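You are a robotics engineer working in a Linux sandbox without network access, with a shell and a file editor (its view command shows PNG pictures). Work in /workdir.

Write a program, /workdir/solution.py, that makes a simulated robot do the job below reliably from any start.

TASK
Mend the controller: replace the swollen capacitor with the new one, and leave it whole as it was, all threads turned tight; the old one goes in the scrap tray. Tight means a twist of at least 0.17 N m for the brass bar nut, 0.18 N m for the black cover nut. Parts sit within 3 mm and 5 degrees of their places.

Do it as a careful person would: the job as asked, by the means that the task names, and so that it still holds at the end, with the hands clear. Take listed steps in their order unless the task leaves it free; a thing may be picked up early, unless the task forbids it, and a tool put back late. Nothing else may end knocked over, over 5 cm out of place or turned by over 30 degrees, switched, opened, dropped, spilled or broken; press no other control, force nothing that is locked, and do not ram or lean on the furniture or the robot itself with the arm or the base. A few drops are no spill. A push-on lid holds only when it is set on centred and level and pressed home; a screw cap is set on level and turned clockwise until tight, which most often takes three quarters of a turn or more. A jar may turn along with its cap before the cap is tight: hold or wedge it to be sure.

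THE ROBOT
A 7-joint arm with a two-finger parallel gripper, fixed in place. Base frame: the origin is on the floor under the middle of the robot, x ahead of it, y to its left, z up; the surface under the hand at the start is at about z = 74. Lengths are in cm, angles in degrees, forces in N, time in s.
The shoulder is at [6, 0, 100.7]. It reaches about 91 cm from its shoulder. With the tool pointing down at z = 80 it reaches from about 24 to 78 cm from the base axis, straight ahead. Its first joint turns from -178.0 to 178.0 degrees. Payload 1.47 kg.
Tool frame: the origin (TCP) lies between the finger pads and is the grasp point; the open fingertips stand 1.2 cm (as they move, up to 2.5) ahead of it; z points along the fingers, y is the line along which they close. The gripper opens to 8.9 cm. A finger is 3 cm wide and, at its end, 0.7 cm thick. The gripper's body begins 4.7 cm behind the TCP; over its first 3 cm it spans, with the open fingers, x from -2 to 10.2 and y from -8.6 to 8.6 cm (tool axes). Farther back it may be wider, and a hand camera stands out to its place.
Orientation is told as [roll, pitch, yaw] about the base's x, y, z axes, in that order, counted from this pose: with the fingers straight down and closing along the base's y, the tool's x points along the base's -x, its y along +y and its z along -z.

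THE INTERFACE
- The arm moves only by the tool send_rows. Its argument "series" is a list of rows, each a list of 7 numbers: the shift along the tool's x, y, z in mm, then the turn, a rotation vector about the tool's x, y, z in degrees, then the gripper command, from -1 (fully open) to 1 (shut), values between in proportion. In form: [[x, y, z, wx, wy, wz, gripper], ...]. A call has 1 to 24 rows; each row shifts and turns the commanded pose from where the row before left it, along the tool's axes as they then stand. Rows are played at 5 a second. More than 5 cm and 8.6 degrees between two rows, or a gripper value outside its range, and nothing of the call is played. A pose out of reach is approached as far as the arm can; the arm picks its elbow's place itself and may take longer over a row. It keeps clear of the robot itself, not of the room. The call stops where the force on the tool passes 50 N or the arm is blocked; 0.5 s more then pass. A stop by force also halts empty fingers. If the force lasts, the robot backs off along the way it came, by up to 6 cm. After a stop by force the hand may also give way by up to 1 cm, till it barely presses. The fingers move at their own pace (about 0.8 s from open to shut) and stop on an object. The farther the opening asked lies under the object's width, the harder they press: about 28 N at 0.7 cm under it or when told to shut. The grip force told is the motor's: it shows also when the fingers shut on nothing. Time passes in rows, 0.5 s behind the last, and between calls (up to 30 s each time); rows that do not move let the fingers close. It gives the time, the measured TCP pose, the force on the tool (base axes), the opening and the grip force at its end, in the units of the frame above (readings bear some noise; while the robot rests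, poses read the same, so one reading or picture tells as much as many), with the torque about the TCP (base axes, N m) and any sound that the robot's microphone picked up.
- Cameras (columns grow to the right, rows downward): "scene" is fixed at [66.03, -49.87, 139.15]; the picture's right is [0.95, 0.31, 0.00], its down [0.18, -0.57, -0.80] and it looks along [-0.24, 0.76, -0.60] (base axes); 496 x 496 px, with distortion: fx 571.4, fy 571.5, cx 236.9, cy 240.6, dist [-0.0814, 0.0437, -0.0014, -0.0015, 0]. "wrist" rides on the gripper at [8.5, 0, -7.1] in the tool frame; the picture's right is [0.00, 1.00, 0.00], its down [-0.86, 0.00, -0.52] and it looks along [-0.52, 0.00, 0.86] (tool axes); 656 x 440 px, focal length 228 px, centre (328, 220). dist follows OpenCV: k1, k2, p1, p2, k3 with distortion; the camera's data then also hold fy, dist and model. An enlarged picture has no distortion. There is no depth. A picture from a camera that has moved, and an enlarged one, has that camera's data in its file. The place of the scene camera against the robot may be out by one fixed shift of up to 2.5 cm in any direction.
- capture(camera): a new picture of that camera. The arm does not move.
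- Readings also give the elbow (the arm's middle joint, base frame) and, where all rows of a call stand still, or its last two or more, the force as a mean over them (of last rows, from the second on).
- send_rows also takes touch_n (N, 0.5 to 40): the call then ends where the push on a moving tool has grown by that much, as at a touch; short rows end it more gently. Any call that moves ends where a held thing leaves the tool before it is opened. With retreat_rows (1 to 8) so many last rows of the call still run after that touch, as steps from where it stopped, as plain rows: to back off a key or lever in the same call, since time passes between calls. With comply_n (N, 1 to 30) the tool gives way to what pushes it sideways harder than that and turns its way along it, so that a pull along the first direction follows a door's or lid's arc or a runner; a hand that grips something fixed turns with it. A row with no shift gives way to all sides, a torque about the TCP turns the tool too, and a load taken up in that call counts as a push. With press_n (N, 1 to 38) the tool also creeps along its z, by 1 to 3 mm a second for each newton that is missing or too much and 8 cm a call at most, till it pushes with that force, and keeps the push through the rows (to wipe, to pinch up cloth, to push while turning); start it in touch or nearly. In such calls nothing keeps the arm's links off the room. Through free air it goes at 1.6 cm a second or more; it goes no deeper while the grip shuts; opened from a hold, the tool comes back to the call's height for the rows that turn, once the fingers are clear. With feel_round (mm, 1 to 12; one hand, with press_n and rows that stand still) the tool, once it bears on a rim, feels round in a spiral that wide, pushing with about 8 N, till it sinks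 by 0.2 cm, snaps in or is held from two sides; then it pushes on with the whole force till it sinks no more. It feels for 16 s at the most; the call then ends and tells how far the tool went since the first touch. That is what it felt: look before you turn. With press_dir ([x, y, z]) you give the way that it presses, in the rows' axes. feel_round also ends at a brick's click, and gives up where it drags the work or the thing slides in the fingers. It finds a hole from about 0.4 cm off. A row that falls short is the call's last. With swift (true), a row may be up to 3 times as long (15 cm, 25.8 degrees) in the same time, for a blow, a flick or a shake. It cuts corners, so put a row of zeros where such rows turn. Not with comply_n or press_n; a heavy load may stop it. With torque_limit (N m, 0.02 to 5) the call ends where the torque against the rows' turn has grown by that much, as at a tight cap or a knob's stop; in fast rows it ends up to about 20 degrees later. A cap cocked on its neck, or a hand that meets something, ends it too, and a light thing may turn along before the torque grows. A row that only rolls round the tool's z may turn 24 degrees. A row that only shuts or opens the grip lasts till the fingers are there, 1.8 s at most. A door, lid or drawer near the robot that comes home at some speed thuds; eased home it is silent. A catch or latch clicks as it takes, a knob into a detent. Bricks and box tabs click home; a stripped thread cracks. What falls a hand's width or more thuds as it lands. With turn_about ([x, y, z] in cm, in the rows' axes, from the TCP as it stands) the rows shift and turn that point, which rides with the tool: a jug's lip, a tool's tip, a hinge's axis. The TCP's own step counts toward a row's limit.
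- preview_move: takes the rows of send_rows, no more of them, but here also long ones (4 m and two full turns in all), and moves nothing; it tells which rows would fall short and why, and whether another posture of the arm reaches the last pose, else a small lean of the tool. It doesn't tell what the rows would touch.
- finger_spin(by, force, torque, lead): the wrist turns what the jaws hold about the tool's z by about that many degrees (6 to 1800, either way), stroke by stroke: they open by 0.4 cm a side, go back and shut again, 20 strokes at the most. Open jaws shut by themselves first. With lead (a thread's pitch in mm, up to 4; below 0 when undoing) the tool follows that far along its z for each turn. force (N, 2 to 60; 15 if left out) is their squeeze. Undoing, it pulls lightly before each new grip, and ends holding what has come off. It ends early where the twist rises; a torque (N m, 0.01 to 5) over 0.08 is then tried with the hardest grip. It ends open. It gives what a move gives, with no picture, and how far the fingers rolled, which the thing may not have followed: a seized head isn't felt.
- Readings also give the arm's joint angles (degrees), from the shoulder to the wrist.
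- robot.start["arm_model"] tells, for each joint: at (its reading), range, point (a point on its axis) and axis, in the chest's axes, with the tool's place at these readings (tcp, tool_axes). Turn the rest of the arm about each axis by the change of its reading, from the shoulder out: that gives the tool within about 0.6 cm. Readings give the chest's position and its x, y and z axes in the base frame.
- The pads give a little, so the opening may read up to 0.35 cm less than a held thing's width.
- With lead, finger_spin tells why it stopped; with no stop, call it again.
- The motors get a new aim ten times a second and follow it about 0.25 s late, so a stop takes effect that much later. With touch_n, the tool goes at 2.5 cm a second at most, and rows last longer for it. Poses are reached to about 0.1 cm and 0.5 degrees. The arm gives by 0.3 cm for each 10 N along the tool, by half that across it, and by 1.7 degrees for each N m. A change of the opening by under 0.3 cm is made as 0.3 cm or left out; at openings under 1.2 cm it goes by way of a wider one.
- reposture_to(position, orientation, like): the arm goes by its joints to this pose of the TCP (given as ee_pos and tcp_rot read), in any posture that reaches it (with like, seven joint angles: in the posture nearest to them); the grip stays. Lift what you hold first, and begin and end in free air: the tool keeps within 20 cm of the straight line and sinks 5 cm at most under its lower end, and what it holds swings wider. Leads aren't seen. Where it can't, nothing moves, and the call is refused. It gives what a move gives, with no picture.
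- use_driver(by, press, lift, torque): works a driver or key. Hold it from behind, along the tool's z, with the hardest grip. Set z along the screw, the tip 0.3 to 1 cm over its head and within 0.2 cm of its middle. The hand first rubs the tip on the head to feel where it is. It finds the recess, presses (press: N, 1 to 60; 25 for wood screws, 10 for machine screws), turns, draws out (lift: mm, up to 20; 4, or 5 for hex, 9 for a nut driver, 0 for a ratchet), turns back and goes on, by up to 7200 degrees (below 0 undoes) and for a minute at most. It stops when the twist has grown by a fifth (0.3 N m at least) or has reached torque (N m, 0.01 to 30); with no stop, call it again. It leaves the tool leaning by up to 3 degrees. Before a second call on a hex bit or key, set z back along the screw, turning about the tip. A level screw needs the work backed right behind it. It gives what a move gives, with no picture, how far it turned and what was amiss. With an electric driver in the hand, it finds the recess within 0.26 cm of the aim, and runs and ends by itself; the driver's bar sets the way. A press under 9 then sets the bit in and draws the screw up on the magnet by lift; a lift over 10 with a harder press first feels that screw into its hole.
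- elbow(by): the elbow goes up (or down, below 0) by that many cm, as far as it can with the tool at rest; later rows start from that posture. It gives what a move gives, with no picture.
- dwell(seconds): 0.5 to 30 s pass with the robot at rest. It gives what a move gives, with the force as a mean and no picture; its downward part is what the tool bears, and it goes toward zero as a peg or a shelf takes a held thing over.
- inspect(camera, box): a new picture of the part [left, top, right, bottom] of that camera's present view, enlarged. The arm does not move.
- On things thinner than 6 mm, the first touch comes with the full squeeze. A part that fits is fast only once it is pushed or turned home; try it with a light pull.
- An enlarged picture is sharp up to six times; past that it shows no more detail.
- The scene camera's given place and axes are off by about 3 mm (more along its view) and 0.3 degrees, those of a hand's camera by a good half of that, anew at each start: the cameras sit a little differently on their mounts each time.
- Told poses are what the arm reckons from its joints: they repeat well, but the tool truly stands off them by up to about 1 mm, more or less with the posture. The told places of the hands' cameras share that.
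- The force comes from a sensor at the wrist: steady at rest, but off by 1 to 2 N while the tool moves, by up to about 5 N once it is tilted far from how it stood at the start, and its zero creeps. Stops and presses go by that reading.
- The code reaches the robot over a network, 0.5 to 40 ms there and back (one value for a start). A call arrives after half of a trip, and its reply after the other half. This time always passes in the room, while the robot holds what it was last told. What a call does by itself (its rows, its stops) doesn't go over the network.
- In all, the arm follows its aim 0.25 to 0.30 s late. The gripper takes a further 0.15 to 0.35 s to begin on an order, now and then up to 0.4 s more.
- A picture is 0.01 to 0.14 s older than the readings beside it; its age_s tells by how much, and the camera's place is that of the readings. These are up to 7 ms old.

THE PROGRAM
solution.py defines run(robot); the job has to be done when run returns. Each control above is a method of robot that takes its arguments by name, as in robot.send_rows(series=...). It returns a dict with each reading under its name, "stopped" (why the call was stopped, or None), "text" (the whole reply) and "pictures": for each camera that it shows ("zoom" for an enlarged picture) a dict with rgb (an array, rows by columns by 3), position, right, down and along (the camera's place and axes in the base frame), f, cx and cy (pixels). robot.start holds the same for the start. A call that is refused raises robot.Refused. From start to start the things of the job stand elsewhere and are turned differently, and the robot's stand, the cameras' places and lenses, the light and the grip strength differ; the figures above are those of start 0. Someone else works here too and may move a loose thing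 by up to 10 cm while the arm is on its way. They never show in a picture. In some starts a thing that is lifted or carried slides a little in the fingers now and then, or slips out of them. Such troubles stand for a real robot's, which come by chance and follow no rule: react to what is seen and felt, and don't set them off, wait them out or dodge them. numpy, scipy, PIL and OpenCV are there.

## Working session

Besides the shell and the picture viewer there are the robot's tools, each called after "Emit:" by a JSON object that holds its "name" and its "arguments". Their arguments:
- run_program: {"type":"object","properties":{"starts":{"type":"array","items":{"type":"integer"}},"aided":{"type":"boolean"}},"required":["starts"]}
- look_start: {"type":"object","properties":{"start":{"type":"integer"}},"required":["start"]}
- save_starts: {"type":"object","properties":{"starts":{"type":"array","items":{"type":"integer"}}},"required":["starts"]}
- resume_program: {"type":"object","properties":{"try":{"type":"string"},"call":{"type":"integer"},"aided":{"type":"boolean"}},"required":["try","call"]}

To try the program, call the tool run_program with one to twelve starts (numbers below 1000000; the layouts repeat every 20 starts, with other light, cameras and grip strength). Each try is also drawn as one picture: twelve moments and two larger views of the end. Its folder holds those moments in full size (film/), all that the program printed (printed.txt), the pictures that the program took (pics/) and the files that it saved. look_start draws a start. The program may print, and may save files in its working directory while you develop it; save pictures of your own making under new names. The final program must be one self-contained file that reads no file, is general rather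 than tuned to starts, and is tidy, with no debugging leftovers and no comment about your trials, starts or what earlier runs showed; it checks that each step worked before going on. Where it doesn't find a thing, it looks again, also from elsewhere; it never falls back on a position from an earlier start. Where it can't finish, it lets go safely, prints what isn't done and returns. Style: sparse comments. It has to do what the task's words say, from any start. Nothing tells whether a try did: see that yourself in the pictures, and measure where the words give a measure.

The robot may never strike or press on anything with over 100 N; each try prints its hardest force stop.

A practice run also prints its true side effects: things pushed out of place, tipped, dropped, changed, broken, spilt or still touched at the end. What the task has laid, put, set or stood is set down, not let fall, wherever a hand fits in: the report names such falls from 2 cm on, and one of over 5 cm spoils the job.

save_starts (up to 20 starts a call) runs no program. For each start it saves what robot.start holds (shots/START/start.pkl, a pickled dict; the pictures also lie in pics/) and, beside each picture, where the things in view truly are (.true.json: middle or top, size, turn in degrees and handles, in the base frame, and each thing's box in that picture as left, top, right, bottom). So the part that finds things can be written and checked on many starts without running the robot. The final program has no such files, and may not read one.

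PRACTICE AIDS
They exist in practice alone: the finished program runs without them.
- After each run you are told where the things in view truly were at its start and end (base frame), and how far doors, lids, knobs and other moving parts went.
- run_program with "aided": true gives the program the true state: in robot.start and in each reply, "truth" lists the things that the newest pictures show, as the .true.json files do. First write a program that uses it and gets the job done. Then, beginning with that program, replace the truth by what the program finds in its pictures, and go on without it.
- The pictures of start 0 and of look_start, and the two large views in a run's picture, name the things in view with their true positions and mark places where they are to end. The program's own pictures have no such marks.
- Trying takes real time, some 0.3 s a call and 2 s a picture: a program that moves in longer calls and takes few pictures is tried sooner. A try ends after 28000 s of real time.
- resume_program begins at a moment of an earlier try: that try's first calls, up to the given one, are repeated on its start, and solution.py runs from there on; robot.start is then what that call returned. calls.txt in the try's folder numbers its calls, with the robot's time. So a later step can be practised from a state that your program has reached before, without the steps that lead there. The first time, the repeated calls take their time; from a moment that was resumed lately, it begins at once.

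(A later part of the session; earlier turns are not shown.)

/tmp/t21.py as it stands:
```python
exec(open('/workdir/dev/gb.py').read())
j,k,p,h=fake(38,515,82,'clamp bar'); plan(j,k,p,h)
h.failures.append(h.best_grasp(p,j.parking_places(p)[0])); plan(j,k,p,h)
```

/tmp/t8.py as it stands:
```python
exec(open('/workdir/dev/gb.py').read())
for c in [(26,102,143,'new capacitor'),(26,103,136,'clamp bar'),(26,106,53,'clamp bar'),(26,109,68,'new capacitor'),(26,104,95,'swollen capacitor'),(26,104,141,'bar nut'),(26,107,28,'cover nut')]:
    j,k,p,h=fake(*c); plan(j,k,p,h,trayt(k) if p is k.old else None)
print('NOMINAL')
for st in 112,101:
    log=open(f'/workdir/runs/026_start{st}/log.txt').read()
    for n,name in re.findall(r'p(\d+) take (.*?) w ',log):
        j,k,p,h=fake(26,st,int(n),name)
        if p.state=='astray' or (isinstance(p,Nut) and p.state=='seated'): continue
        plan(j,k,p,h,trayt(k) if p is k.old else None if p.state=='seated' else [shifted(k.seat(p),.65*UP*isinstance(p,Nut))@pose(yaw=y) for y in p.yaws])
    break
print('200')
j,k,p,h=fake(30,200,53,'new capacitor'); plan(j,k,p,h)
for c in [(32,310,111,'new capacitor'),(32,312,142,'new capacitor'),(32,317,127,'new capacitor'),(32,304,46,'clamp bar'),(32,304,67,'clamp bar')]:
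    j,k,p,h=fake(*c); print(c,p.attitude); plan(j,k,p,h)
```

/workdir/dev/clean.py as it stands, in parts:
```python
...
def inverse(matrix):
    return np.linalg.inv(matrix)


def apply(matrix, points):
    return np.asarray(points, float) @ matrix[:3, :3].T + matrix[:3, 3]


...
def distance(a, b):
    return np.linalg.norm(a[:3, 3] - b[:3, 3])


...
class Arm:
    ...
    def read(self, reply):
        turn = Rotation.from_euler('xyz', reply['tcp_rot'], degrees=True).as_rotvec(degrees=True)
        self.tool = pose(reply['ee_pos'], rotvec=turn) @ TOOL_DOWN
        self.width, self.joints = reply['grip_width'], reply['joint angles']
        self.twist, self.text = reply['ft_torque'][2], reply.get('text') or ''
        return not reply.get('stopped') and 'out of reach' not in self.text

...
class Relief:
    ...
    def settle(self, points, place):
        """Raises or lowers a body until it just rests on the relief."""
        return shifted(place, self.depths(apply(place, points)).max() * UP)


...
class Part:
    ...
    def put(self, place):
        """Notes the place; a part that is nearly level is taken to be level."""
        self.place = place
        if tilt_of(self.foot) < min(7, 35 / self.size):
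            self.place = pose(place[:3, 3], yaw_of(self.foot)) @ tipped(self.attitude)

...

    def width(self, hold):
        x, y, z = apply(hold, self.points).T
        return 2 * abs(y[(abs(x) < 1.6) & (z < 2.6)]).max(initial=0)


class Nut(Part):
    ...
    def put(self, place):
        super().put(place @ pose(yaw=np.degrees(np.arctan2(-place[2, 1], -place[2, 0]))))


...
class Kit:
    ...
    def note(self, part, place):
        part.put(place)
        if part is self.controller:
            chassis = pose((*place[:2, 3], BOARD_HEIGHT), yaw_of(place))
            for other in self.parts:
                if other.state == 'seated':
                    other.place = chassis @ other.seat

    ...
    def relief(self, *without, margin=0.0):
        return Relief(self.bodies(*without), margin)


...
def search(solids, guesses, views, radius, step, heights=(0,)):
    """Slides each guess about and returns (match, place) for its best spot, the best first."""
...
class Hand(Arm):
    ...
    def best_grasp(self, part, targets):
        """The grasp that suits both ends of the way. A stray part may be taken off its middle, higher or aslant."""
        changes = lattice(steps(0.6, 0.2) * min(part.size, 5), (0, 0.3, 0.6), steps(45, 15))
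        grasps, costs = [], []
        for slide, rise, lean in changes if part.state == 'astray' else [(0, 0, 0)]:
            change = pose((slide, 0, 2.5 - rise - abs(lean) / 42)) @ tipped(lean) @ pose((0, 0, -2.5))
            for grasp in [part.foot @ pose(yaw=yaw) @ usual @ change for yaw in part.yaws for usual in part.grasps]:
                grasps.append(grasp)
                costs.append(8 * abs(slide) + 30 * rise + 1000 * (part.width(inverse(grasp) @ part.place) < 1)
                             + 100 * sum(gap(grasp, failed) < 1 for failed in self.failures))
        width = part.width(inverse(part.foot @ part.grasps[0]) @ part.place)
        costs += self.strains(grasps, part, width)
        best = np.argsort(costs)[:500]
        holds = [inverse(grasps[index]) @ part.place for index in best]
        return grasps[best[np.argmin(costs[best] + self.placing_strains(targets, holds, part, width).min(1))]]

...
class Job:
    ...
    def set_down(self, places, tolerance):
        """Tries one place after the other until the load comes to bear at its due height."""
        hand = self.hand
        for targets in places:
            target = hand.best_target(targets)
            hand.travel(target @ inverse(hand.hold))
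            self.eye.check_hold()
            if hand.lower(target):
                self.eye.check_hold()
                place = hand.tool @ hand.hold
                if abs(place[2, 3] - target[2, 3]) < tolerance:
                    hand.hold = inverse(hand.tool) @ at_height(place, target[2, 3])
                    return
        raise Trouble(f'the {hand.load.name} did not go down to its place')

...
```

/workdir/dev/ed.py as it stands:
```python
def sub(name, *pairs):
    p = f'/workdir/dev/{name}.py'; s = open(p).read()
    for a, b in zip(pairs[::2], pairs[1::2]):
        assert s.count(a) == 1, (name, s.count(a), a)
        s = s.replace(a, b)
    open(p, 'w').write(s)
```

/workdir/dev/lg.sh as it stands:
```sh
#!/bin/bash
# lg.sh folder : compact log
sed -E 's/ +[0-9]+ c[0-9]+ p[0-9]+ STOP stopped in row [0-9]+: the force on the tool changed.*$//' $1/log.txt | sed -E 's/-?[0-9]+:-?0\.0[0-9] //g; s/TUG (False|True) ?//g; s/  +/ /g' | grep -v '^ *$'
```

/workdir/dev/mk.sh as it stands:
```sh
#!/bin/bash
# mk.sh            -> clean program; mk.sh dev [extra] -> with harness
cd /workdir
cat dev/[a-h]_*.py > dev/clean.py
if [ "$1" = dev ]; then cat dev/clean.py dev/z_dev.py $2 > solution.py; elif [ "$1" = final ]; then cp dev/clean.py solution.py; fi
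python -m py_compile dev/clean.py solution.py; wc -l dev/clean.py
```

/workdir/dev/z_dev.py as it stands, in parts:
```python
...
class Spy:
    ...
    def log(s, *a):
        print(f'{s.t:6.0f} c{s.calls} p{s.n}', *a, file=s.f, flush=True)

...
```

```bash
cd /workdir && export OMP_NUM_THREADS=1 && python /tmp/t8.py > /tmp/t8_before.txt 2>&1; python - <<'E'
exec(open('/workdir/dev/ed.py').read())
sub('d_parts',
'''    def width(self, hold):
        x, y, z = apply(hold, self.points).T
        return 2 * abs(y[(abs(x) < 1.6) & (z < 2.6)]).max(initial=0)
''',
'''    def width(self, hold, rim=0.0):
        """How wide the part is between the fingers, leaving out a rim of their pads."""
        x, y, z = apply(hold, self.points).T
        return 2 * abs(y[(abs(x) < 1.6 - rim) & (z < 2.6 - rim)]).max(initial=0)
''',
'''        part.put(place)
        if part is self.controller:
''',
'''        part.put(place)
        if part.state == 'astray' and not isinstance(part, Capacitor):
            resting = self.relief(part).settle(part.points, part.place)
            part.place = resting if distance(resting, part.place) < 0.45 else part.place
        if part is self.controller:
''')
sub('f_hand', '1000 * (part.width(inverse(grasp) @ part.place) < 1)', '1000 * (part.width(inverse(grasp) @ part.place, 0.5) < 1)')
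sub('h_job', 'if abs(place[2, 3] - target[2, 3]) < tolerance:', 'if place[2, 3] < target[2, 3] + tolerance:')
E
bash dev/mk.sh; awk 'length>120' dev/clean.py; python /tmp/t21.py; python /tmp/t8.py > /tmp/t8_after.txt 2>&1; diff <(sed -E 's/ [0-9]+s$//' /tmp/t8_before.txt) <(sed -E 's/ [0-9]+s$//' /tmp/t8_after.txt); wc -l /tmp/t8_after.txt
```

```text
1205 dev/clean.py
clamp bar astray w 1.20 hold [1.85 0.   3.31] 0s
    [-12.5  -13.86   3.8 ] yaw 0 tilt 15 pen -0.46 at [ 4.3  8.1 -4.7] reach -28.7 j7 -78 
    [ -3.35 -14.     3.72] yaw -0 tilt 15 pen -1.25 at [-1.6 -1.9  2.2] reach -28.4 j7 -90
clamp bar astray w 1.20 hold [0.81 0.   3.35] 0s
    [-13.5  -13.86   4.1 ] yaw 0 tilt 15 pen -0.38 at [ 2.9  8.1 -4.7] reach -28.6 j7 -77 
    [ -4.35 -14.     4.02] yaw -0 tilt 15 pen -1.55 at [-1.6 -1.9  2.2] reach -28.5 j7 -89
9c9
<     [ -7.35 -14.     4.02] yaw -180 tilt 15 pen -0.77 at [ 4.3 -8.6 -4.7] reach -38.1 j7 86
---
>     [ -7.35 -14.     4.02] yaw 180 tilt 15 pen -0.77 at [ 4.3 -8.6 -4.7] reach -38.1 j7 86
79 /tmp/t8_after.txt
```

```bash
cd /workdir && sed -i 's/^SEED = .*/SEED = 2/; s/^CHANCE = .*/CHANCE = 0.35/' dev/x_drop.py && bash dev/mk.sh dev dev/x_drop.py && df -h /workdir | tail -1
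```

```text
1205 dev/clean.py
/dev/vda        252G   12G   71G  14% /
```

Emit:
{"name": "run_program", "arguments": {"starts": [612,613,614,615,616,617,618,619,620,622,624,626], "aided": true}}

```text
start 612: the program ran to its end; ended at 1861 s after 1090 calls; force stops 0; side effects: none; picture: runs/039_start612/film.png
truly, at the start (base frame, cm): new capacitor middle [76.6, 19.1, 77.5], turned 44.0 degrees; controller cover middle [57.4, 32.7, 81.1], turned -46.0 degrees; black cover nut middle [61.2, 28.7, 85.5], turned -46.0 degrees; scrap tray top [66.7, 7.7, 75.3], turned -46.0 degrees; scrap tray middle [66.7, 7.7, 76.6], turned -46.0 degrees
truly, at the end (base frame, cm): controller cover middle [57.6, 32.9, 81.1], turned -47.0 degrees; black cover nut middle [61.3, 28.9, 85.5], turned -78.0 degrees; swollen capacitor middle [67.4, 7.5, 77.6], turned 44.0 degrees; scrap tray top [66.7, 7.8, 75.3], turned -46.0 degrees; controller chassis middle [57.5, 32.9, 80.1], turned -47.0 degrees; scrap tray middle [66.7, 7.8, 76.6], turned -46.0 degrees; blue kit board middle [54.5, 31.4, 76.0], turned -46.0 degrees; controller leaflet middle [76.9, 51.1, 87.3], turned -45.0 degrees
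While taking off the cover: the cover slipped out.
While scrapping the swollen capacitor: the swollen capacitor slipped out.
While fitting the clamp bar: the clamp bar slipped out.
While fitting the bar nut: the bar nut slipped out.
The controller is mended.
time 1860.7 calls 1090 cpu 301

start 613: the program ran to its end; ended at 1389 s after 891 calls; force stops 0; side effects: none; picture: runs/039_start613/film.png
truly, at the start (base frame, cm): new capacitor middle [64.8, 31.2, 77.5], turned 51.0 degrees; controller cover middle [43.9, 42.1, 81.1], turned -39.0 degrees; black cover nut middle [48.2, 38.7, 85.5], turned -39.0 degrees; scrap tray top [56.5, 18.6, 75.3], turned -39.0 degrees; scrap tray middle [56.5, 18.6, 76.6], turned -39.0 degrees
truly, at the end (base frame, cm): controller cover middle [43.9, 42.1, 81.1], turned -39.0 degrees; black cover nut middle [48.2, 38.7, 85.5], turned -48.0 degrees; swollen capacitor middle [57.1, 17.9, 77.6], turned 51.0 degrees; scrap tray top [56.5, 18.6, 75.3], turned -39.0 degrees; controller chassis middle [43.9, 42.1, 80.1], turned -39.0 degrees; scrap tray middle [56.5, 18.6, 76.6], turned -39.0 degrees; blue kit board middle [41.3, 40.4, 76.0], turned -39.0 degrees; controller leaflet middle [64.6, 62.9, 87.3], turned -36.0 degrees
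While fitting the cover: the cover slipped out.
The controller is mended.
time 1388.6 calls 891 cpu 150

start 614: the program ran to its end; ended at 5499 s after 2200 calls; force stops 0; side effects: none; picture: runs/039_start614/film.png
truly, at the start (base frame, cm): new capacitor middle [70.9, 21.2, 77.5], turned 41.0 degrees; controller cover middle [52.3, 35.6, 81.1], turned -49.0 degrees; black cover nut middle [55.9, 31.4, 85.5], turned -49.0 degrees; scrap tray top [60.6, 10.2, 75.3], turned -49.0 degrees
truly, at the end (base frame, cm): new capacitor middle [70.9, 21.2, 77.5], turned 41.0 degrees; red clamp bar middle [49.7, 36.4, 81.4], turned -49.0 degrees; controller cover middle [36.6, 56.5, 80.5], turned -49.0 degrees; brass bar nut middle [19.0, 12.5, 5.4], turned 97.0 degrees; black cover nut middle [61.1, 22.6, 75.9], turned -5.0 degrees; swollen capacitor middle [48.9, 37.2, 78.1], turned 41.0 degrees; scrap tray top [60.6, 10.3, 75.3], turned -49.0 degrees; short return bend middle [25.5, 84.9, 76.7], turned -49.0 degrees; short return bend middle [29.6, 88.5, 76.7], turned -49.0 degrees; short return bend middle [20.5, 90.6, 76.7], turned -49.0 degrees; short return bend middle [24.6, 94.2, 76.7], turned -49.0 degrees; tall crossover bend middle [31.2, 95.0, 77.6], turned -49.0 degrees
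While taking off the cover: the cover slipped out.
While taking off the bar nut: the bar nut slipped out.
While taking off the bar nut: the bar nut was not found.
While taking off the bar nut: the bar nut was not found.
While taking off the bar nut: the bar nut was not found.
While taking off the bar nut: the bar nut was not found.
While taking off the bar nut: the bar nut was not found.
While taking off the bar nut: the bar nut was not found.
Not done: taking off the bar nut, taking off the clamp bar, scrapping the swollen capacitor, fitting the new capacitor, fitting the clamp bar, fitting the bar nut, fitting the cover, fitting the cover nut.
time 5498.6 calls 2200 cpu 1845

start 615: the program ran to its end; ended at 2200 s after 1238 calls; force stops 0; side effects: none; picture: runs/039_start615/film.png
truly, at the start (base frame, cm): new capacitor middle [68.3, 22.8, 77.5], turned 44.0 degrees; controller cover middle [49.0, 36.4, 81.1], turned -46.0 degrees; black cover nut middle [52.8, 32.4, 85.5], turned -46.0 degrees; scrap tray top [58.4, 11.4, 75.3], turned -46.0 degrees; blue kit board middle [46.2, 35.0, 76.0], turned -46.0 degrees; controller chassis middle [49.0, 36.4, 80.1], turned -46.0 degrees
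truly, at the end (base frame, cm): controller cover middle [49.2, 36.5, 81.1], turned -47.0 degrees; black cover nut middle [52.9, 32.6, 85.5], turned -82.0 degrees; swollen capacitor middle [59.0, 11.0, 77.6], turned 44.0 degrees; scrap tray top [58.5, 11.5, 75.3], turned -46.0 degrees; controller chassis middle [49.1, 36.5, 80.1], turned -46.0 degrees; scrap tray middle [58.5, 11.5, 76.6], turned -46.0 degrees; blue kit board middle [46.2, 35.1, 76.0], turned -46.0 degrees; controller leaflet middle [64.7, 57.8, 87.3], turned -43.0 degrees
While taking off the clamp bar: the clamp bar slipped out.
While scrapping the swollen capacitor: the swollen capacitor slipped out.
While fitting the clamp bar: the fingers did not get hold of the clamp bar.
While fitting the bar nut: the bar nut slipped out.
The controller is mended.
time 2200.2 calls 1238 cpu 405

start 616: the program ran to its end; ended at 1899 s after 1086 calls; force stops 0; side effects: none; picture: runs/039_start616/film.png
truly, at the start (base frame, cm): new capacitor middle [63.4, 15.8, 77.5], turned 42.0 degrees; controller cover middle [44.7, 30.1, 81.1], turned -48.0 degrees; black cover nut middle [48.3, 26.0, 85.5], turned -48.0 degrees; scrap tray top [53.1, 4.8, 75.3], turned -48.0 degrees; controller chassis middle [44.7, 30.1, 80.1], turned -48.0 degrees; blue kit board middle [41.8, 28.9, 76.0], turned -48.0 degrees; controller leaflet middle [64.9, 45.4, 87.3], turned -48.0 degrees
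truly, at the end (base frame, cm): controller cover middle [44.8, 30.1, 81.1], turned -49.0 degrees; black cover nut middle [48.3, 26.0, 85.5], turned -104.0 degrees; swollen capacitor middle [53.5, 4.4, 77.6], turned 42.0 degrees; scrap tray top [53.1, 4.8, 75.3], turned -48.0 degrees; controller chassis middle [44.7, 30.1, 80.1], turned -48.0 degrees; scrap tray middle [53.1, 4.8, 76.6], turned -48.0 degrees; blue kit board middle [41.8, 28.9, 76.0], turned -48.0 degrees; controller leaflet middle [64.9, 45.4, 87.3], turned -48.0 degrees
While taking off the cover nut: the cover nut slipped out.
While fitting the cover nut: the cover nut slipped out.
The controller is mended.
time 1898.6 calls 1086 cpu 302

start 617: the program ran to its end; ended at 1984 s after 1155 calls; force stops 0; side effects: none; picture: runs/039_start617/film.png
truly, at the start (base frame, cm): new capacitor middle [72.5, 26.3, 77.5], turned 44.0 degrees; controller cover middle [53.2, 39.7, 81.1], turned -46.0 degrees; black cover nut middle [57.0, 35.8, 85.5], turned -46.0 degrees; scrap tray top [62.7, 14.8, 75.3], turned -46.0 degrees; scrap tray middle [62.7, 14.8, 76.6], turned -46.0 degrees
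truly, at the end (base frame, cm): controller cover middle [53.3, 39.7, 81.1], turned -45.0 degrees; black cover nut middle [57.1, 35.7, 85.5], turned -75.0 degrees; swollen capacitor middle [63.1, 14.3, 77.6], turned 44.0 degrees; scrap tray top [62.7, 14.8, 75.3], turned -46.0 degrees; controller chassis middle [53.2, 39.7, 80.1], turned -46.0 degrees; scrap tray middle [62.7, 14.8, 76.6], turned -46.0 degrees; blue kit board middle [50.3, 38.3, 76.0], turned -46.0 degrees; controller leaflet middle [69.7, 58.7, 87.3], turned -41.0 degrees
While taking off the cover: the cover slipped out.
While taking off the bar nut: the bar nut slipped out.
While fitting the cover nut: the cover nut slipped out.
The controller is mended.
time 1983.6 calls 1155 cpu 342

start 618: the program ran to its end; ended at 1815 s after 1056 calls; force stops 0; side effects: none; picture: runs/039_start618/film.png
truly, at the start (base frame, cm): new capacitor middle [72.9, 3.4, 77.5], turned 40.0 degrees; controller cover middle [54.6, 18.1, 81.1], turned -50.0 degrees; black cover nut middle [58.1, 13.9, 85.5], turned -50.0 degrees; scrap tray top [62.4, -7.4, 75.3], turned -50.0 degrees; scrap tray middle [62.4, -7.4, 76.6], turned -50.0 degrees
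truly, at the end (base frame, cm): controller cover middle [54.5, 18.2, 81.1], turned -50.0 degrees; black cover nut middle [58.1, 14.0, 85.5], turned -131.0 degrees; swollen capacitor middle [62.9, -7.9, 77.6], turned 40.0 degrees; scrap tray top [62.4, -7.4, 75.3], turned -50.0 degrees; controller chassis middle [54.5, 18.2, 80.1], turned -50.0 degrees; scrap tray middle [62.4, -7.4, 76.6], turned -50.0 degrees; blue kit board middle [51.6, 17.0, 76.0], turned -50.0 degrees; controller leaflet middle [74.5, 32.2, 87.3], turned -46.0 degrees
While taking off the cover nut: the cover nut slipped out.
While fitting the bar nut: the bar nut slipped out.
While fitting the bar nut: the fingers did not get hold of the bar nut.
The controller is mended.
time 1815.5 calls 1056 cpu 272

start 619: the program ran to its end; ended at 2205 s after 1241 calls; force stops 0; side effects: none; picture: runs/039_start619/film.png
truly, at the start (base frame, cm): new capacitor middle [62.5, 25.3, 77.5], turned 50.0 degrees; controller cover middle [41.9, 36.6, 81.1], turned -40.0 degrees; black cover nut middle [46.1, 33.1, 85.5], turned -40.0 degrees; scrap tray top [53.9, 12.9, 75.3], turned -40.0 degrees; blue kit board middle [39.2, 35.0, 76.0], turned -40.0 degrees; controller chassis middle [41.9, 36.6, 80.1], turned -40.0 degrees
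truly, at the end (base frame, cm): controller cover middle [41.9, 36.6, 81.1], turned -40.0 degrees; black cover nut middle [46.2, 33.1, 85.5], turned -90.0 degrees; swollen capacitor middle [54.4, 12.5, 77.6], turned 50.0 degrees; scrap tray top [53.9, 12.8, 75.3], turned -40.0 degrees; controller chassis middle [41.9, 36.6, 80.1], turned -40.0 degrees; scrap tray middle [53.9, 12.8, 76.6], turned -40.0 degrees; blue kit board middle [39.2, 35.0, 76.0], turned -40.0 degrees; controller leaflet middle [62.0, 56.5, 87.3], turned -46.0 degrees
While taking off the clamp bar: the clamp bar slipped out.
While fitting the new capacitor: the new capacitor slipped out.
While fitting the bar nut: the bar nut slipped out.
While fitting the cover nut: the cover nut slipped out.
The controller is mended.
time 2205.3 calls 1241 cpu 445

start 620: the program ran to its end; ended at 2164 s after 1260 calls; force stops 0; side effects: none; picture: runs/039_start620/film.png
truly, at the start (base frame, cm): new capacitor middle [68.2, 10.6, 77.5], turned 45.0 degrees; controller cover middle [48.7, 23.8, 81.1], turned -45.0 degrees; black cover nut middle [52.6, 19.9, 85.5], turned -45.0 degrees; scrap tray top [58.6, -0.9, 75.3], turned -45.0 degrees; scrap tray middle [58.6, -0.9, 76.6], turned -45.0 degrees
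truly, at the end (base frame, cm): controller cover middle [48.6, 23.9, 81.1], turned -45.0 degrees; black cover nut middle [52.5, 19.9, 85.5], turned -67.0 degrees; swollen capacitor middle [58.9, -1.6, 77.6], turned 45.0 degrees; scrap tray top [58.5, -0.9, 75.3], turned -45.0 degrees; controller chassis middle [48.6, 23.8, 80.1], turned -45.0 degrees; scrap tray middle [58.5, -0.9, 76.6], turned -45.0 degrees; blue kit board middle [45.8, 22.4, 76.0], turned -45.0 degrees; controller leaflet middle [66.1, 43.1, 87.3], turned -50.0 degrees
While taking off the cover nut: the cover nut slipped out.
While taking off the cover: the cover slipped out.
While fitting the clamp bar: the clamp bar slipped out.
While fitting the clamp bar: the fingers did not get hold of the clamp bar.
The controller is mended.
time 2164.0 calls 1259 cpu 357

start 622: the program ran to its end; ended at 2282 s after 1320 calls; force stops 0; side effects: none; picture: runs/039_start622/film.png
truly, at the start (base frame, cm): new capacitor middle [56.8, -33.2, 77.5], turned 7.0 degrees; controller cover middle [49.6, -10.8, 81.1], turned -83.0 degrees; black cover nut middle [50.2, -16.3, 85.5], turned -83.0 degrees; scrap tray top [42.0, -36.4, 75.3], turned -83.0 degrees; scrap tray middle [42.0, -36.4, 76.6], turned -83.0 degrees; controller chassis middle [49.6, -10.8, 80.1], turned -83.0 degrees; blue kit board middle [46.5, -10.2, 76.0], turned -83.0 degrees
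truly, at the end (base frame, cm): controller cover middle [49.5, -10.6, 81.1], turned -84.0 degrees; black cover nut middle [50.1, -16.1, 85.5], turned -92.0 degrees; swollen capacitor middle [41.9, -36.8, 77.6], turned 7.0 degrees; scrap tray top [42.0, -36.3, 75.3], turned -83.0 degrees; controller chassis middle [49.4, -10.6, 80.1], turned -84.0 degrees; scrap tray middle [42.0, -36.3, 76.6], turned -83.0 degrees; blue kit board middle [46.5, -10.1, 76.0], turned -83.0 degrees; controller leaflet middle [78.0, -11.2, 87.3], turned -82.0 degrees
While taking off the bar nut: the bar nut slipped out.
While fitting the clamp bar: the clamp bar slipped out.
The controller is mended.
time 2282.4 calls 1319 cpu 389

start 624: the program ran to its end; ended at 2159 s after 1177 calls; force stops 0; side effects: none; picture: runs/039_start624/film.png
truly, at the start (base frame, cm): new capacitor middle [64.6, 17.5, 77.5], turned 50.0 degrees; controller cover middle [44.1, 29.1, 81.1], turned -40.0 degrees; black cover nut middle [48.3, 25.5, 85.5], turned -40.0 degrees; scrap tray top [55.9, 5.2, 75.3], turned -40.0 degrees; short return bend middle [10.6, 74.1, 76.7], turned -40.0 degrees
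truly, at the end (base frame, cm): controller cover middle [43.9, 29.0, 81.1], turned -41.0 degrees; black cover nut middle [48.1, 25.4, 85.5], turned -60.0 degrees; swollen capacitor middle [56.6, 4.7, 77.6], turned 50.0 degrees; scrap tray top [55.9, 5.2, 75.3], turned -40.0 degrees; controller chassis middle [44.0, 29.0, 80.1], turned -41.0 degrees; scrap tray middle [55.9, 5.2, 76.6], turned -40.0 degrees; blue kit board middle [41.4, 27.4, 76.0], turned -40.0 degrees; controller leaflet middle [62.5, 50.9, 87.3], turned -42.0 degrees
While fitting the new capacitor: the new capacitor slipped out.
While fitting the clamp bar: the clamp bar slipped out.
While fitting the cover nut: the cover nut slipped out.
The controller is mended.
time 2158.8 calls 1177 cpu 389

start 626: the program ran to its end; ended at 1866 s after 1079 calls; force stops 0; side effects: none; picture: runs/039_start626/film.png
truly, at the start (base frame, cm): new capacitor middle [65.2, 9.4, 77.5], turned 42.0 degrees; controller cover middle [46.5, 23.7, 81.1], turned -48.0 degrees; black cover nut middle [50.1, 19.6, 85.5], turned -48.0 degrees; scrap tray top [54.9, -1.6, 75.3], turned -48.0 degrees; controller chassis middle [46.5, 23.7, 80.1], turned -48.0 degrees; blue kit board middle [43.6, 22.5, 76.0], turned -48.0 degrees; controller leaflet middle [68.6, 38.8, 87.3], turned -48.0 degrees
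truly, at the end (base frame, cm): controller cover middle [46.5, 23.7, 81.1], turned -48.0 degrees; black cover nut middle [50.1, 19.6, 85.5], turned 153.0 degrees; swollen capacitor middle [55.0, -2.2, 77.6], turned 42.0 degrees; scrap tray top [54.9, -1.6, 75.3], turned -48.0 degrees; controller chassis middle [46.5, 23.7, 80.1], turned -49.0 degrees; scrap tray middle [54.9, -1.6, 76.6], turned -48.0 degrees; blue kit board middle [43.6, 22.5, 76.0], turned -48.0 degrees; controller leaflet middle [68.6, 38.8, 87.3], turned -48.0 degrees
While taking off the clamp bar: the clamp bar slipped out.
While scrapping the swollen capacitor: the swollen capacitor slipped out.
While fitting the clamp bar: the clamp bar slipped out.
While fitting the clamp bar: the fingers did not get hold of the clamp bar.
The controller is mended.
time 1866.0 calls 1079 cpu 275
```

```bash
cd /workdir; bash dev/lg.sh runs/039_start614 | grep -n -B12 -A8 "bar nut slipped" | cut -c1-260 | head -60; echo; for d in runs/039_start*; do echo $d $(grep -c INJECT $d/log.txt) $(grep -c "slipped out" $d/log.txt); done
```

```text
34- 414 c208 p37 check_hold cover 0.80 hold [-0.65 -0.01 11.75] at [-26.16 2.01 7.24] yaw 0.0 tilt 0 | err [-0.11 0.06 0.04] dyaw 0.4 ttilt 0 
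35- 419 c212 p37 lower True [-0.02 -0.02 0.04] F [0.6, 0.4, -2.3] [-26.63 1.98 11.79] yaw 0 tilt 0 
36- 420 c214 p38 check_hold cover 0.79 hold [-0.65 0.02 11.73] at [-26.03 2. 5.67] yaw -0.1 tilt 0 | err [-0.12 0.04 0.07] dyaw 0.3 ttilt 0 
37- 430 c220 p39 candidates cover [[-26.1, 2.0, -0.1], [-15.0, 1.6, 0.5], [-23.7, 2.0, -0.1]] 
38- 453 c236 p44 examine cover 0.85 at [-25.97 2.08 5.47] yaw -0.2 tilt 1 | err [-0.06 0.13 -0.13] dyaw 0.2 ttilt 0 [14s]
39- 453 c236 p44 accept cover True 0.85 att 0 at [-25.97 2.08 5.47] yaw -0.2 tilt 1 | err [-0.06 0.13 -0.13] dyaw 0.2 ttilt 0 
40- 470 c239 p45 accept cover True 0.85 att 0 at [-26.06 2.04 5.5 ] yaw 0.0 tilt 0 | err [-0.15 0.09 -0.1 ] dyaw 0.4 ttilt 0 
41- 470 c239 p45 attempt =========== taking off the cover True [34s]
42- 474 c242 p46 accept chassis True 0.77 att 0 at [-0. -0. 5.2] yaw 0.0 tilt 0 | err [-0.11 0.11 0. ] dyaw 0.4 ttilt 0 
43- 479 c246 p47 accept bar nut True 0.89 att 0 at [-2.21 -5.75 6.7 ] yaw -3.1 tilt 0 | err [-0.07 0.1 -0.1 ] dyaw -2.7 ttilt 0 
44- 489 c251 p47 take bar nut w 2.44 [-2.21 -5.75 8.75] yaw -132 tilt 0 off [-0.04 0.06 0.05] 
45- 654 c377 p47 INJECT drop ('bar nut', False) 0 8 fast
46: 659 c381 p47 TROUBLE the bar nut slipped out < attempt put_aside carry set_down travel go play
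47- 663 c385 p48 candidates bar nut [[-7.1, 3.0, 5.3], [10.9, 14.9, 6.3], [5.9, 4.3, 5.9]] 
48- 693 c398 p51 untwist [44.7, 32.1, 2.5, 47.5, -1.3, 100.5, -89.4] 
49- 701 c405 p53 examine bar nut 0.08 at [-7.17 4.18 4.19] yaw -67.3 tilt 115 | err [-2.61 44.55 73.69] dyaw -32.9 ttilt 0 [18s]
50- 741 c411 p54 untwist [30.6, 33.2, 1.4, 45.2, -0.8, 101.7, -89.5] 
51- 758 c424 p58 examine bar nut 0.13 at [6.3 3.97 5.72] yaw 87.9 tilt 157 | err [10.86 44.34 75.22] dyaw 32.3 ttilt 0 [23s]
52- 807 c432 p59 untwist [31.4, 32.3, 4.7, 47.1, -2.6, 100.7, -88.9] 
53- 824 c445 p63 examine bar nut 0.19 at [3.27 6.4 1.73] yaw 46.6 tilt 111 | err [ 7.83 46.77 71.23] dyaw -9.0 ttilt 0 [20s]
54- 880 c466 p68 examine bar nut 0.00 at [11.3 16.44 3. ] yaw 48.6 tilt 45 | err [15.86 56.81 72.5 ] dyaw -7.0 ttilt 0 [15s]

runs/039_start612 4 4
runs/039_start613 1 1
runs/039_start614 2 2
runs/039_start615 3 3
runs/039_start616 2 2
runs/039_start617 3 3
runs/039_start618 2 2
runs/039_start619 4 4
runs/039_start620 3 3
runs/039_start622 1 2
runs/039_start624 3 3
runs/039_start626 3 3
```

View /workdir/runs/039_start614/film.png

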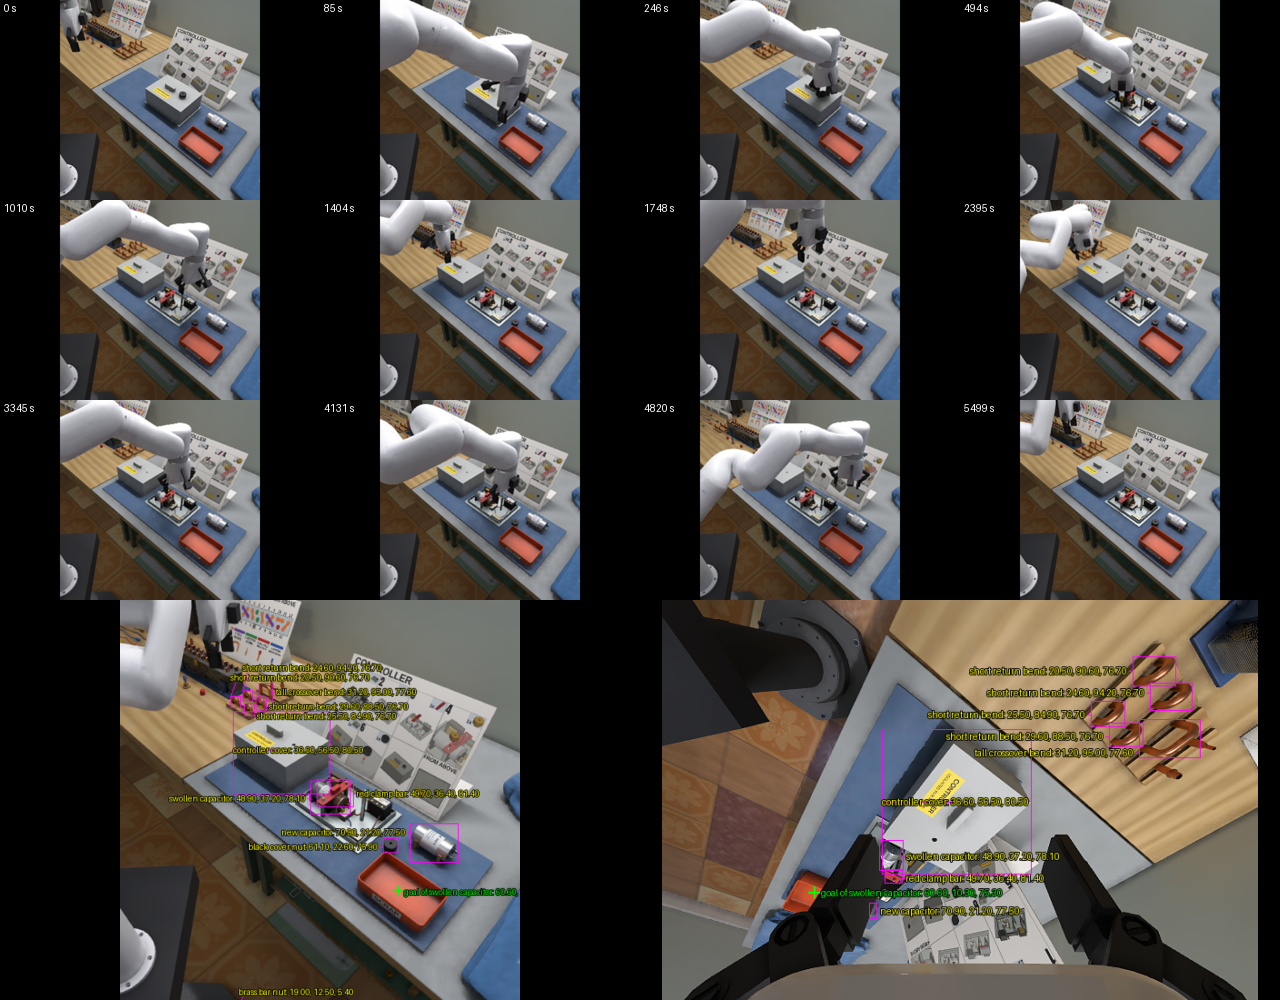

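```bash
cd /workdir && python - <<'E'
import glob,re
for f in sorted(glob.glob('runs/0[23]*_start*/log.txt')):
    if int(f[5:8])<26: continue
    L=open(f).read().split('\n')
    for i,l in enumerate(L):
        if 'TROUBLE the bar nut slipped' in l:
            inj=[re.search(r'INJECT drop (.*)',x).group(1) for x in L[max(0,i-3):i] if 'INJECT' in x]
            phase='fit' if any('fitting the clamp bar True' in x for x in L[:i]) else 'off'
            nxt=[x for x in L[i:] if 'accept bar nut' in x][:1]
            m=re.search(r'accept bar nut (\w+) [\d.]+ (att -?\d+ at \[.*?\])?',nxt[0]) if nxt else None
            print(f[5:-8],phase,inj or 'NATURAL',l.split('<')[1][-40:],'->',m and m.groups())
E
```

```text
026_start101 fit ["('bar nut', True) 3 7"] _on start_thread set_down travel go play -> ('True', 'att 180 at [  0.47 -12.84   0.68]')
026_start102 off ["('bar nut', False) 0 4"]  put_aside carry set_down travel go play -> ('True', 'att 180 at [  0.88 -20.33  -0.19]')
026_start103 off ["('bar nut', False) 1 4"]  put_aside carry set_down travel go play -> ('True', 'att 180 at [  1.16 -13.06   0.86]')
026_start104 fit ["('bar nut', True) 1 6"] _on start_thread set_down travel go play -> ('True', 'att 90 at [  2.49 -11.39   1.1 ]')
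026_start109 fit ["('bar nut', True) 2 7"] _on start_thread set_down travel go play -> ('True', 'att 180 at [  1.29 -12.7    0.86]')
026_start112 fit ["('bar nut', True) 1 5"] _on start_thread set_down travel go play -> ('True', 'att 90 at [  1.05 -11.13   1.08]')
027_start102 off ["('bar nut', False) 0 4"]  put_aside carry set_down travel go play -> ('True', 'att 180 at [  3.33 -14.36   0.72]')
027_start103 off ["('bar nut', False) 1 4"]  put_aside carry set_down travel go play -> ('True', 'att 180 at [  3.63 -12.08   0.9 ]')
027_start104 fit ["('bar nut', True) 1 7"] n_nut_over carry set_down travel go play -> ('True', 'att 180 at [-11.09  -8.43   1.25]')
027_start117 off ["('bar nut', False) 1 4"]  put_aside carry set_down travel go play -> ('False', None)
032_start303 off ["('bar nut', False) 0 4"]  put_aside carry set_down travel go play -> ('False', None)
032_start307 fit ["('bar nut', True) 6 9"] _on start_thread set_down travel go play -> ('False', None)
032_start310 off ["('bar nut', False) 3 4"]  put_aside carry set_down travel go play -> ('True', 'att 90 at [  7.82 -11.81   1.22]')
032_start312 off ["('bar nut', False) 1 6"]  put_aside carry set_down travel go play -> ('True', 'att 180 at [ 17.06 -20.    -0.05]')
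032_start312 fit ["('bar nut', True) 4 8"] _on start_thread set_down travel go play -> ('True', 'att 180 at [  0.23 -12.82   0.87]')
032_start317 off ["('bar nut', False) 1 4"]  put_aside carry set_down travel go play -> ('True', 'att 180 at [  0.74 -12.78   0.71]')
032_start317 off NATURAL de turn_nut_over set_down travel go play -> ('True', 'att 180 at [-19.87  -1.71   9.71]')
033_start400 off ["('bar nut', False) 4 7 slow"] carry set_down travel glide feel go play -> ('True', 'att 0 at [  4.98 -12.52   0.82]')
033_start400 fit ["('bar nut', True) 3 9 slow"] hread set_down travel glide feel go play -> ('True', 'att 0 at [  5.12 -12.62   0.81]')
033_start401 fit ["('bar nut', True) 1 9 slow"] hread set_down travel glide feel go play -> ('True', 'att 0 at [  4.95 -12.45   0.9 ]')
033_start402 fit ["('bar nut', True) 4 9 slow"] hread set_down travel glide feel go play -> ('True', 'att 0 at [  4.79 -12.55   0.7 ]')
033_start403 off ["('bar nut', False) 0 7 slow"] carry set_down travel glide feel go play -> ('True', 'att 180 at [  5.38 -11.82   0.65]')
033_start405 off ["('bar nut', False) 0 7 slow"] carry set_down travel glide feel go play -> ('True', 'att 0 at [  5.04 -12.48   0.73]')
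033_start405 fit ["('bar nut', True) 0 9 fast"] _on start_thread set_down travel go play -> ('True', 'att 0 at [  4.09 -11.48   0.73]')
033_start407 fit ["('bar nut', True) 8 9 slow"] hread set_down travel glide feel go play -> ('True', 'att 0 at [  4.81 -10.15   0.72]')
033_start408 off ["('bar nut', False) 2 8 slow"] carry set_down travel glide feel go play -> ('True', 'att 0 at [  4.98 -12.55   0.74]')
033_start409 off ["('bar nut', False) 3 7 fast"]  put_aside carry set_down travel go play -> ('True', 'att 180 at [  1.53 -13.17   0.58]')
033_start411 off ["('bar nut', False) 0 7 slow"] carry set_down travel glide feel go play -> ('True', 'att 0 at [  4.96 -12.53   0.71]')
033_start411 fit ["('bar nut', True) 0 7 fast"] _on start_thread set_down travel go play -> ('True', 'att 0 at [  3.78 -10.91   0.68]')
033_start416 fit ["('bar nut', True) 5 9 slow"] hread set_down travel glide feel go play -> ('True', 'att 0 at [  4.95 -12.26   0.97]')
033_start419 off ["('bar nut', False) 0 4 fast"]  put_aside carry set_down travel go play -> ('False', None)
038_start519 off NATURAL  carry set_down lower feel go play -> ('True', 'att 0 at [  4.98 -12.47   0.58]')
038_start526 fit NATURAL hread set_down travel glide feel go play -> ('True', 'att 0 at [  5.03 -12.55   0.85]')
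039_start612 fit ["('bar nut', True) 1 9 slow"] hread set_down travel glide feel go play -> ('True', 'att 0 at [  4.8  -12.05   0.84]')
039_start614 off ["('bar nut', False) 0 8 fast"]  put_aside carry set_down travel go play -> ('False', None)
039_start615 fit ["('bar nut', True) 8 9 slow"] hread set_down travel glide feel go play -> ('True', 'att 0 at [  5.05 -12.37   0.66]')
039_start617 off ["('bar nut', False) 0 7 fast"]  put_aside carry set_down travel go play -> ('True', 'att 180 at [ 0.57 -9.64  1.17]')
039_start618 fit ["('bar nut', True) 0 8 fast"] _on start_thread set_down travel go play -> ('True', 'att 0 at [  4.05 -11.62   0.62]')
039_start619 fit ["('bar nut', True) 5 9 slow"] hread set_down travel glide feel go play -> ('True', 'att 0 at [  5.1  -12.53   0.93]')
039_start622 off NATURAL  put_aside carry set_down travel go play -> ('True', 'att 0 at [  4.01 -11.66   0.78]')
```

```bash
cd /workdir && bash dev/mk.sh final && cp solution.py dev/final_v2.py && diff dev/final_v1.py solution.py; grep -n -i -E "truth|pickle|open\(|inject|spy" solution.py
```

```text
1205 dev/clean.py
434c434,435
<     def width(self, hold):
---
>     def width(self, hold, rim=0.0):
>         """How wide the part is between the fingers, leaving out a rim of their pads."""
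436c437
<         return 2 * abs(y[(abs(x) < 1.6) & (z < 2.6)]).max(initial=0)
---
>         return 2 * abs(y[(abs(x) < 1.6 - rim) & (z < 2.6 - rim)]).max(initial=0)
502a504,506
>         if part.state == 'astray' and not isinstance(part, Capacitor):
>             resting = self.relief(part).settle(part.points, part.place)
>             part.place = resting if distance(resting, part.place) < 0.45 else part.place
744c748
<                 costs.append(8 * abs(slide) + 30 * rise + 1000 * (part.width(inverse(grasp) @ part.place) < 1)
---
>                 costs.append(8 * abs(slide) + 30 * rise + 1000 * (part.width(inverse(grasp) @ part.place, 0.5) < 1)
1055c1059
<                 if abs(place[2, 3] - target[2, 3]) < tolerance:
---
>                 if place[2, 3] < target[2, 3] + tolerance:
```

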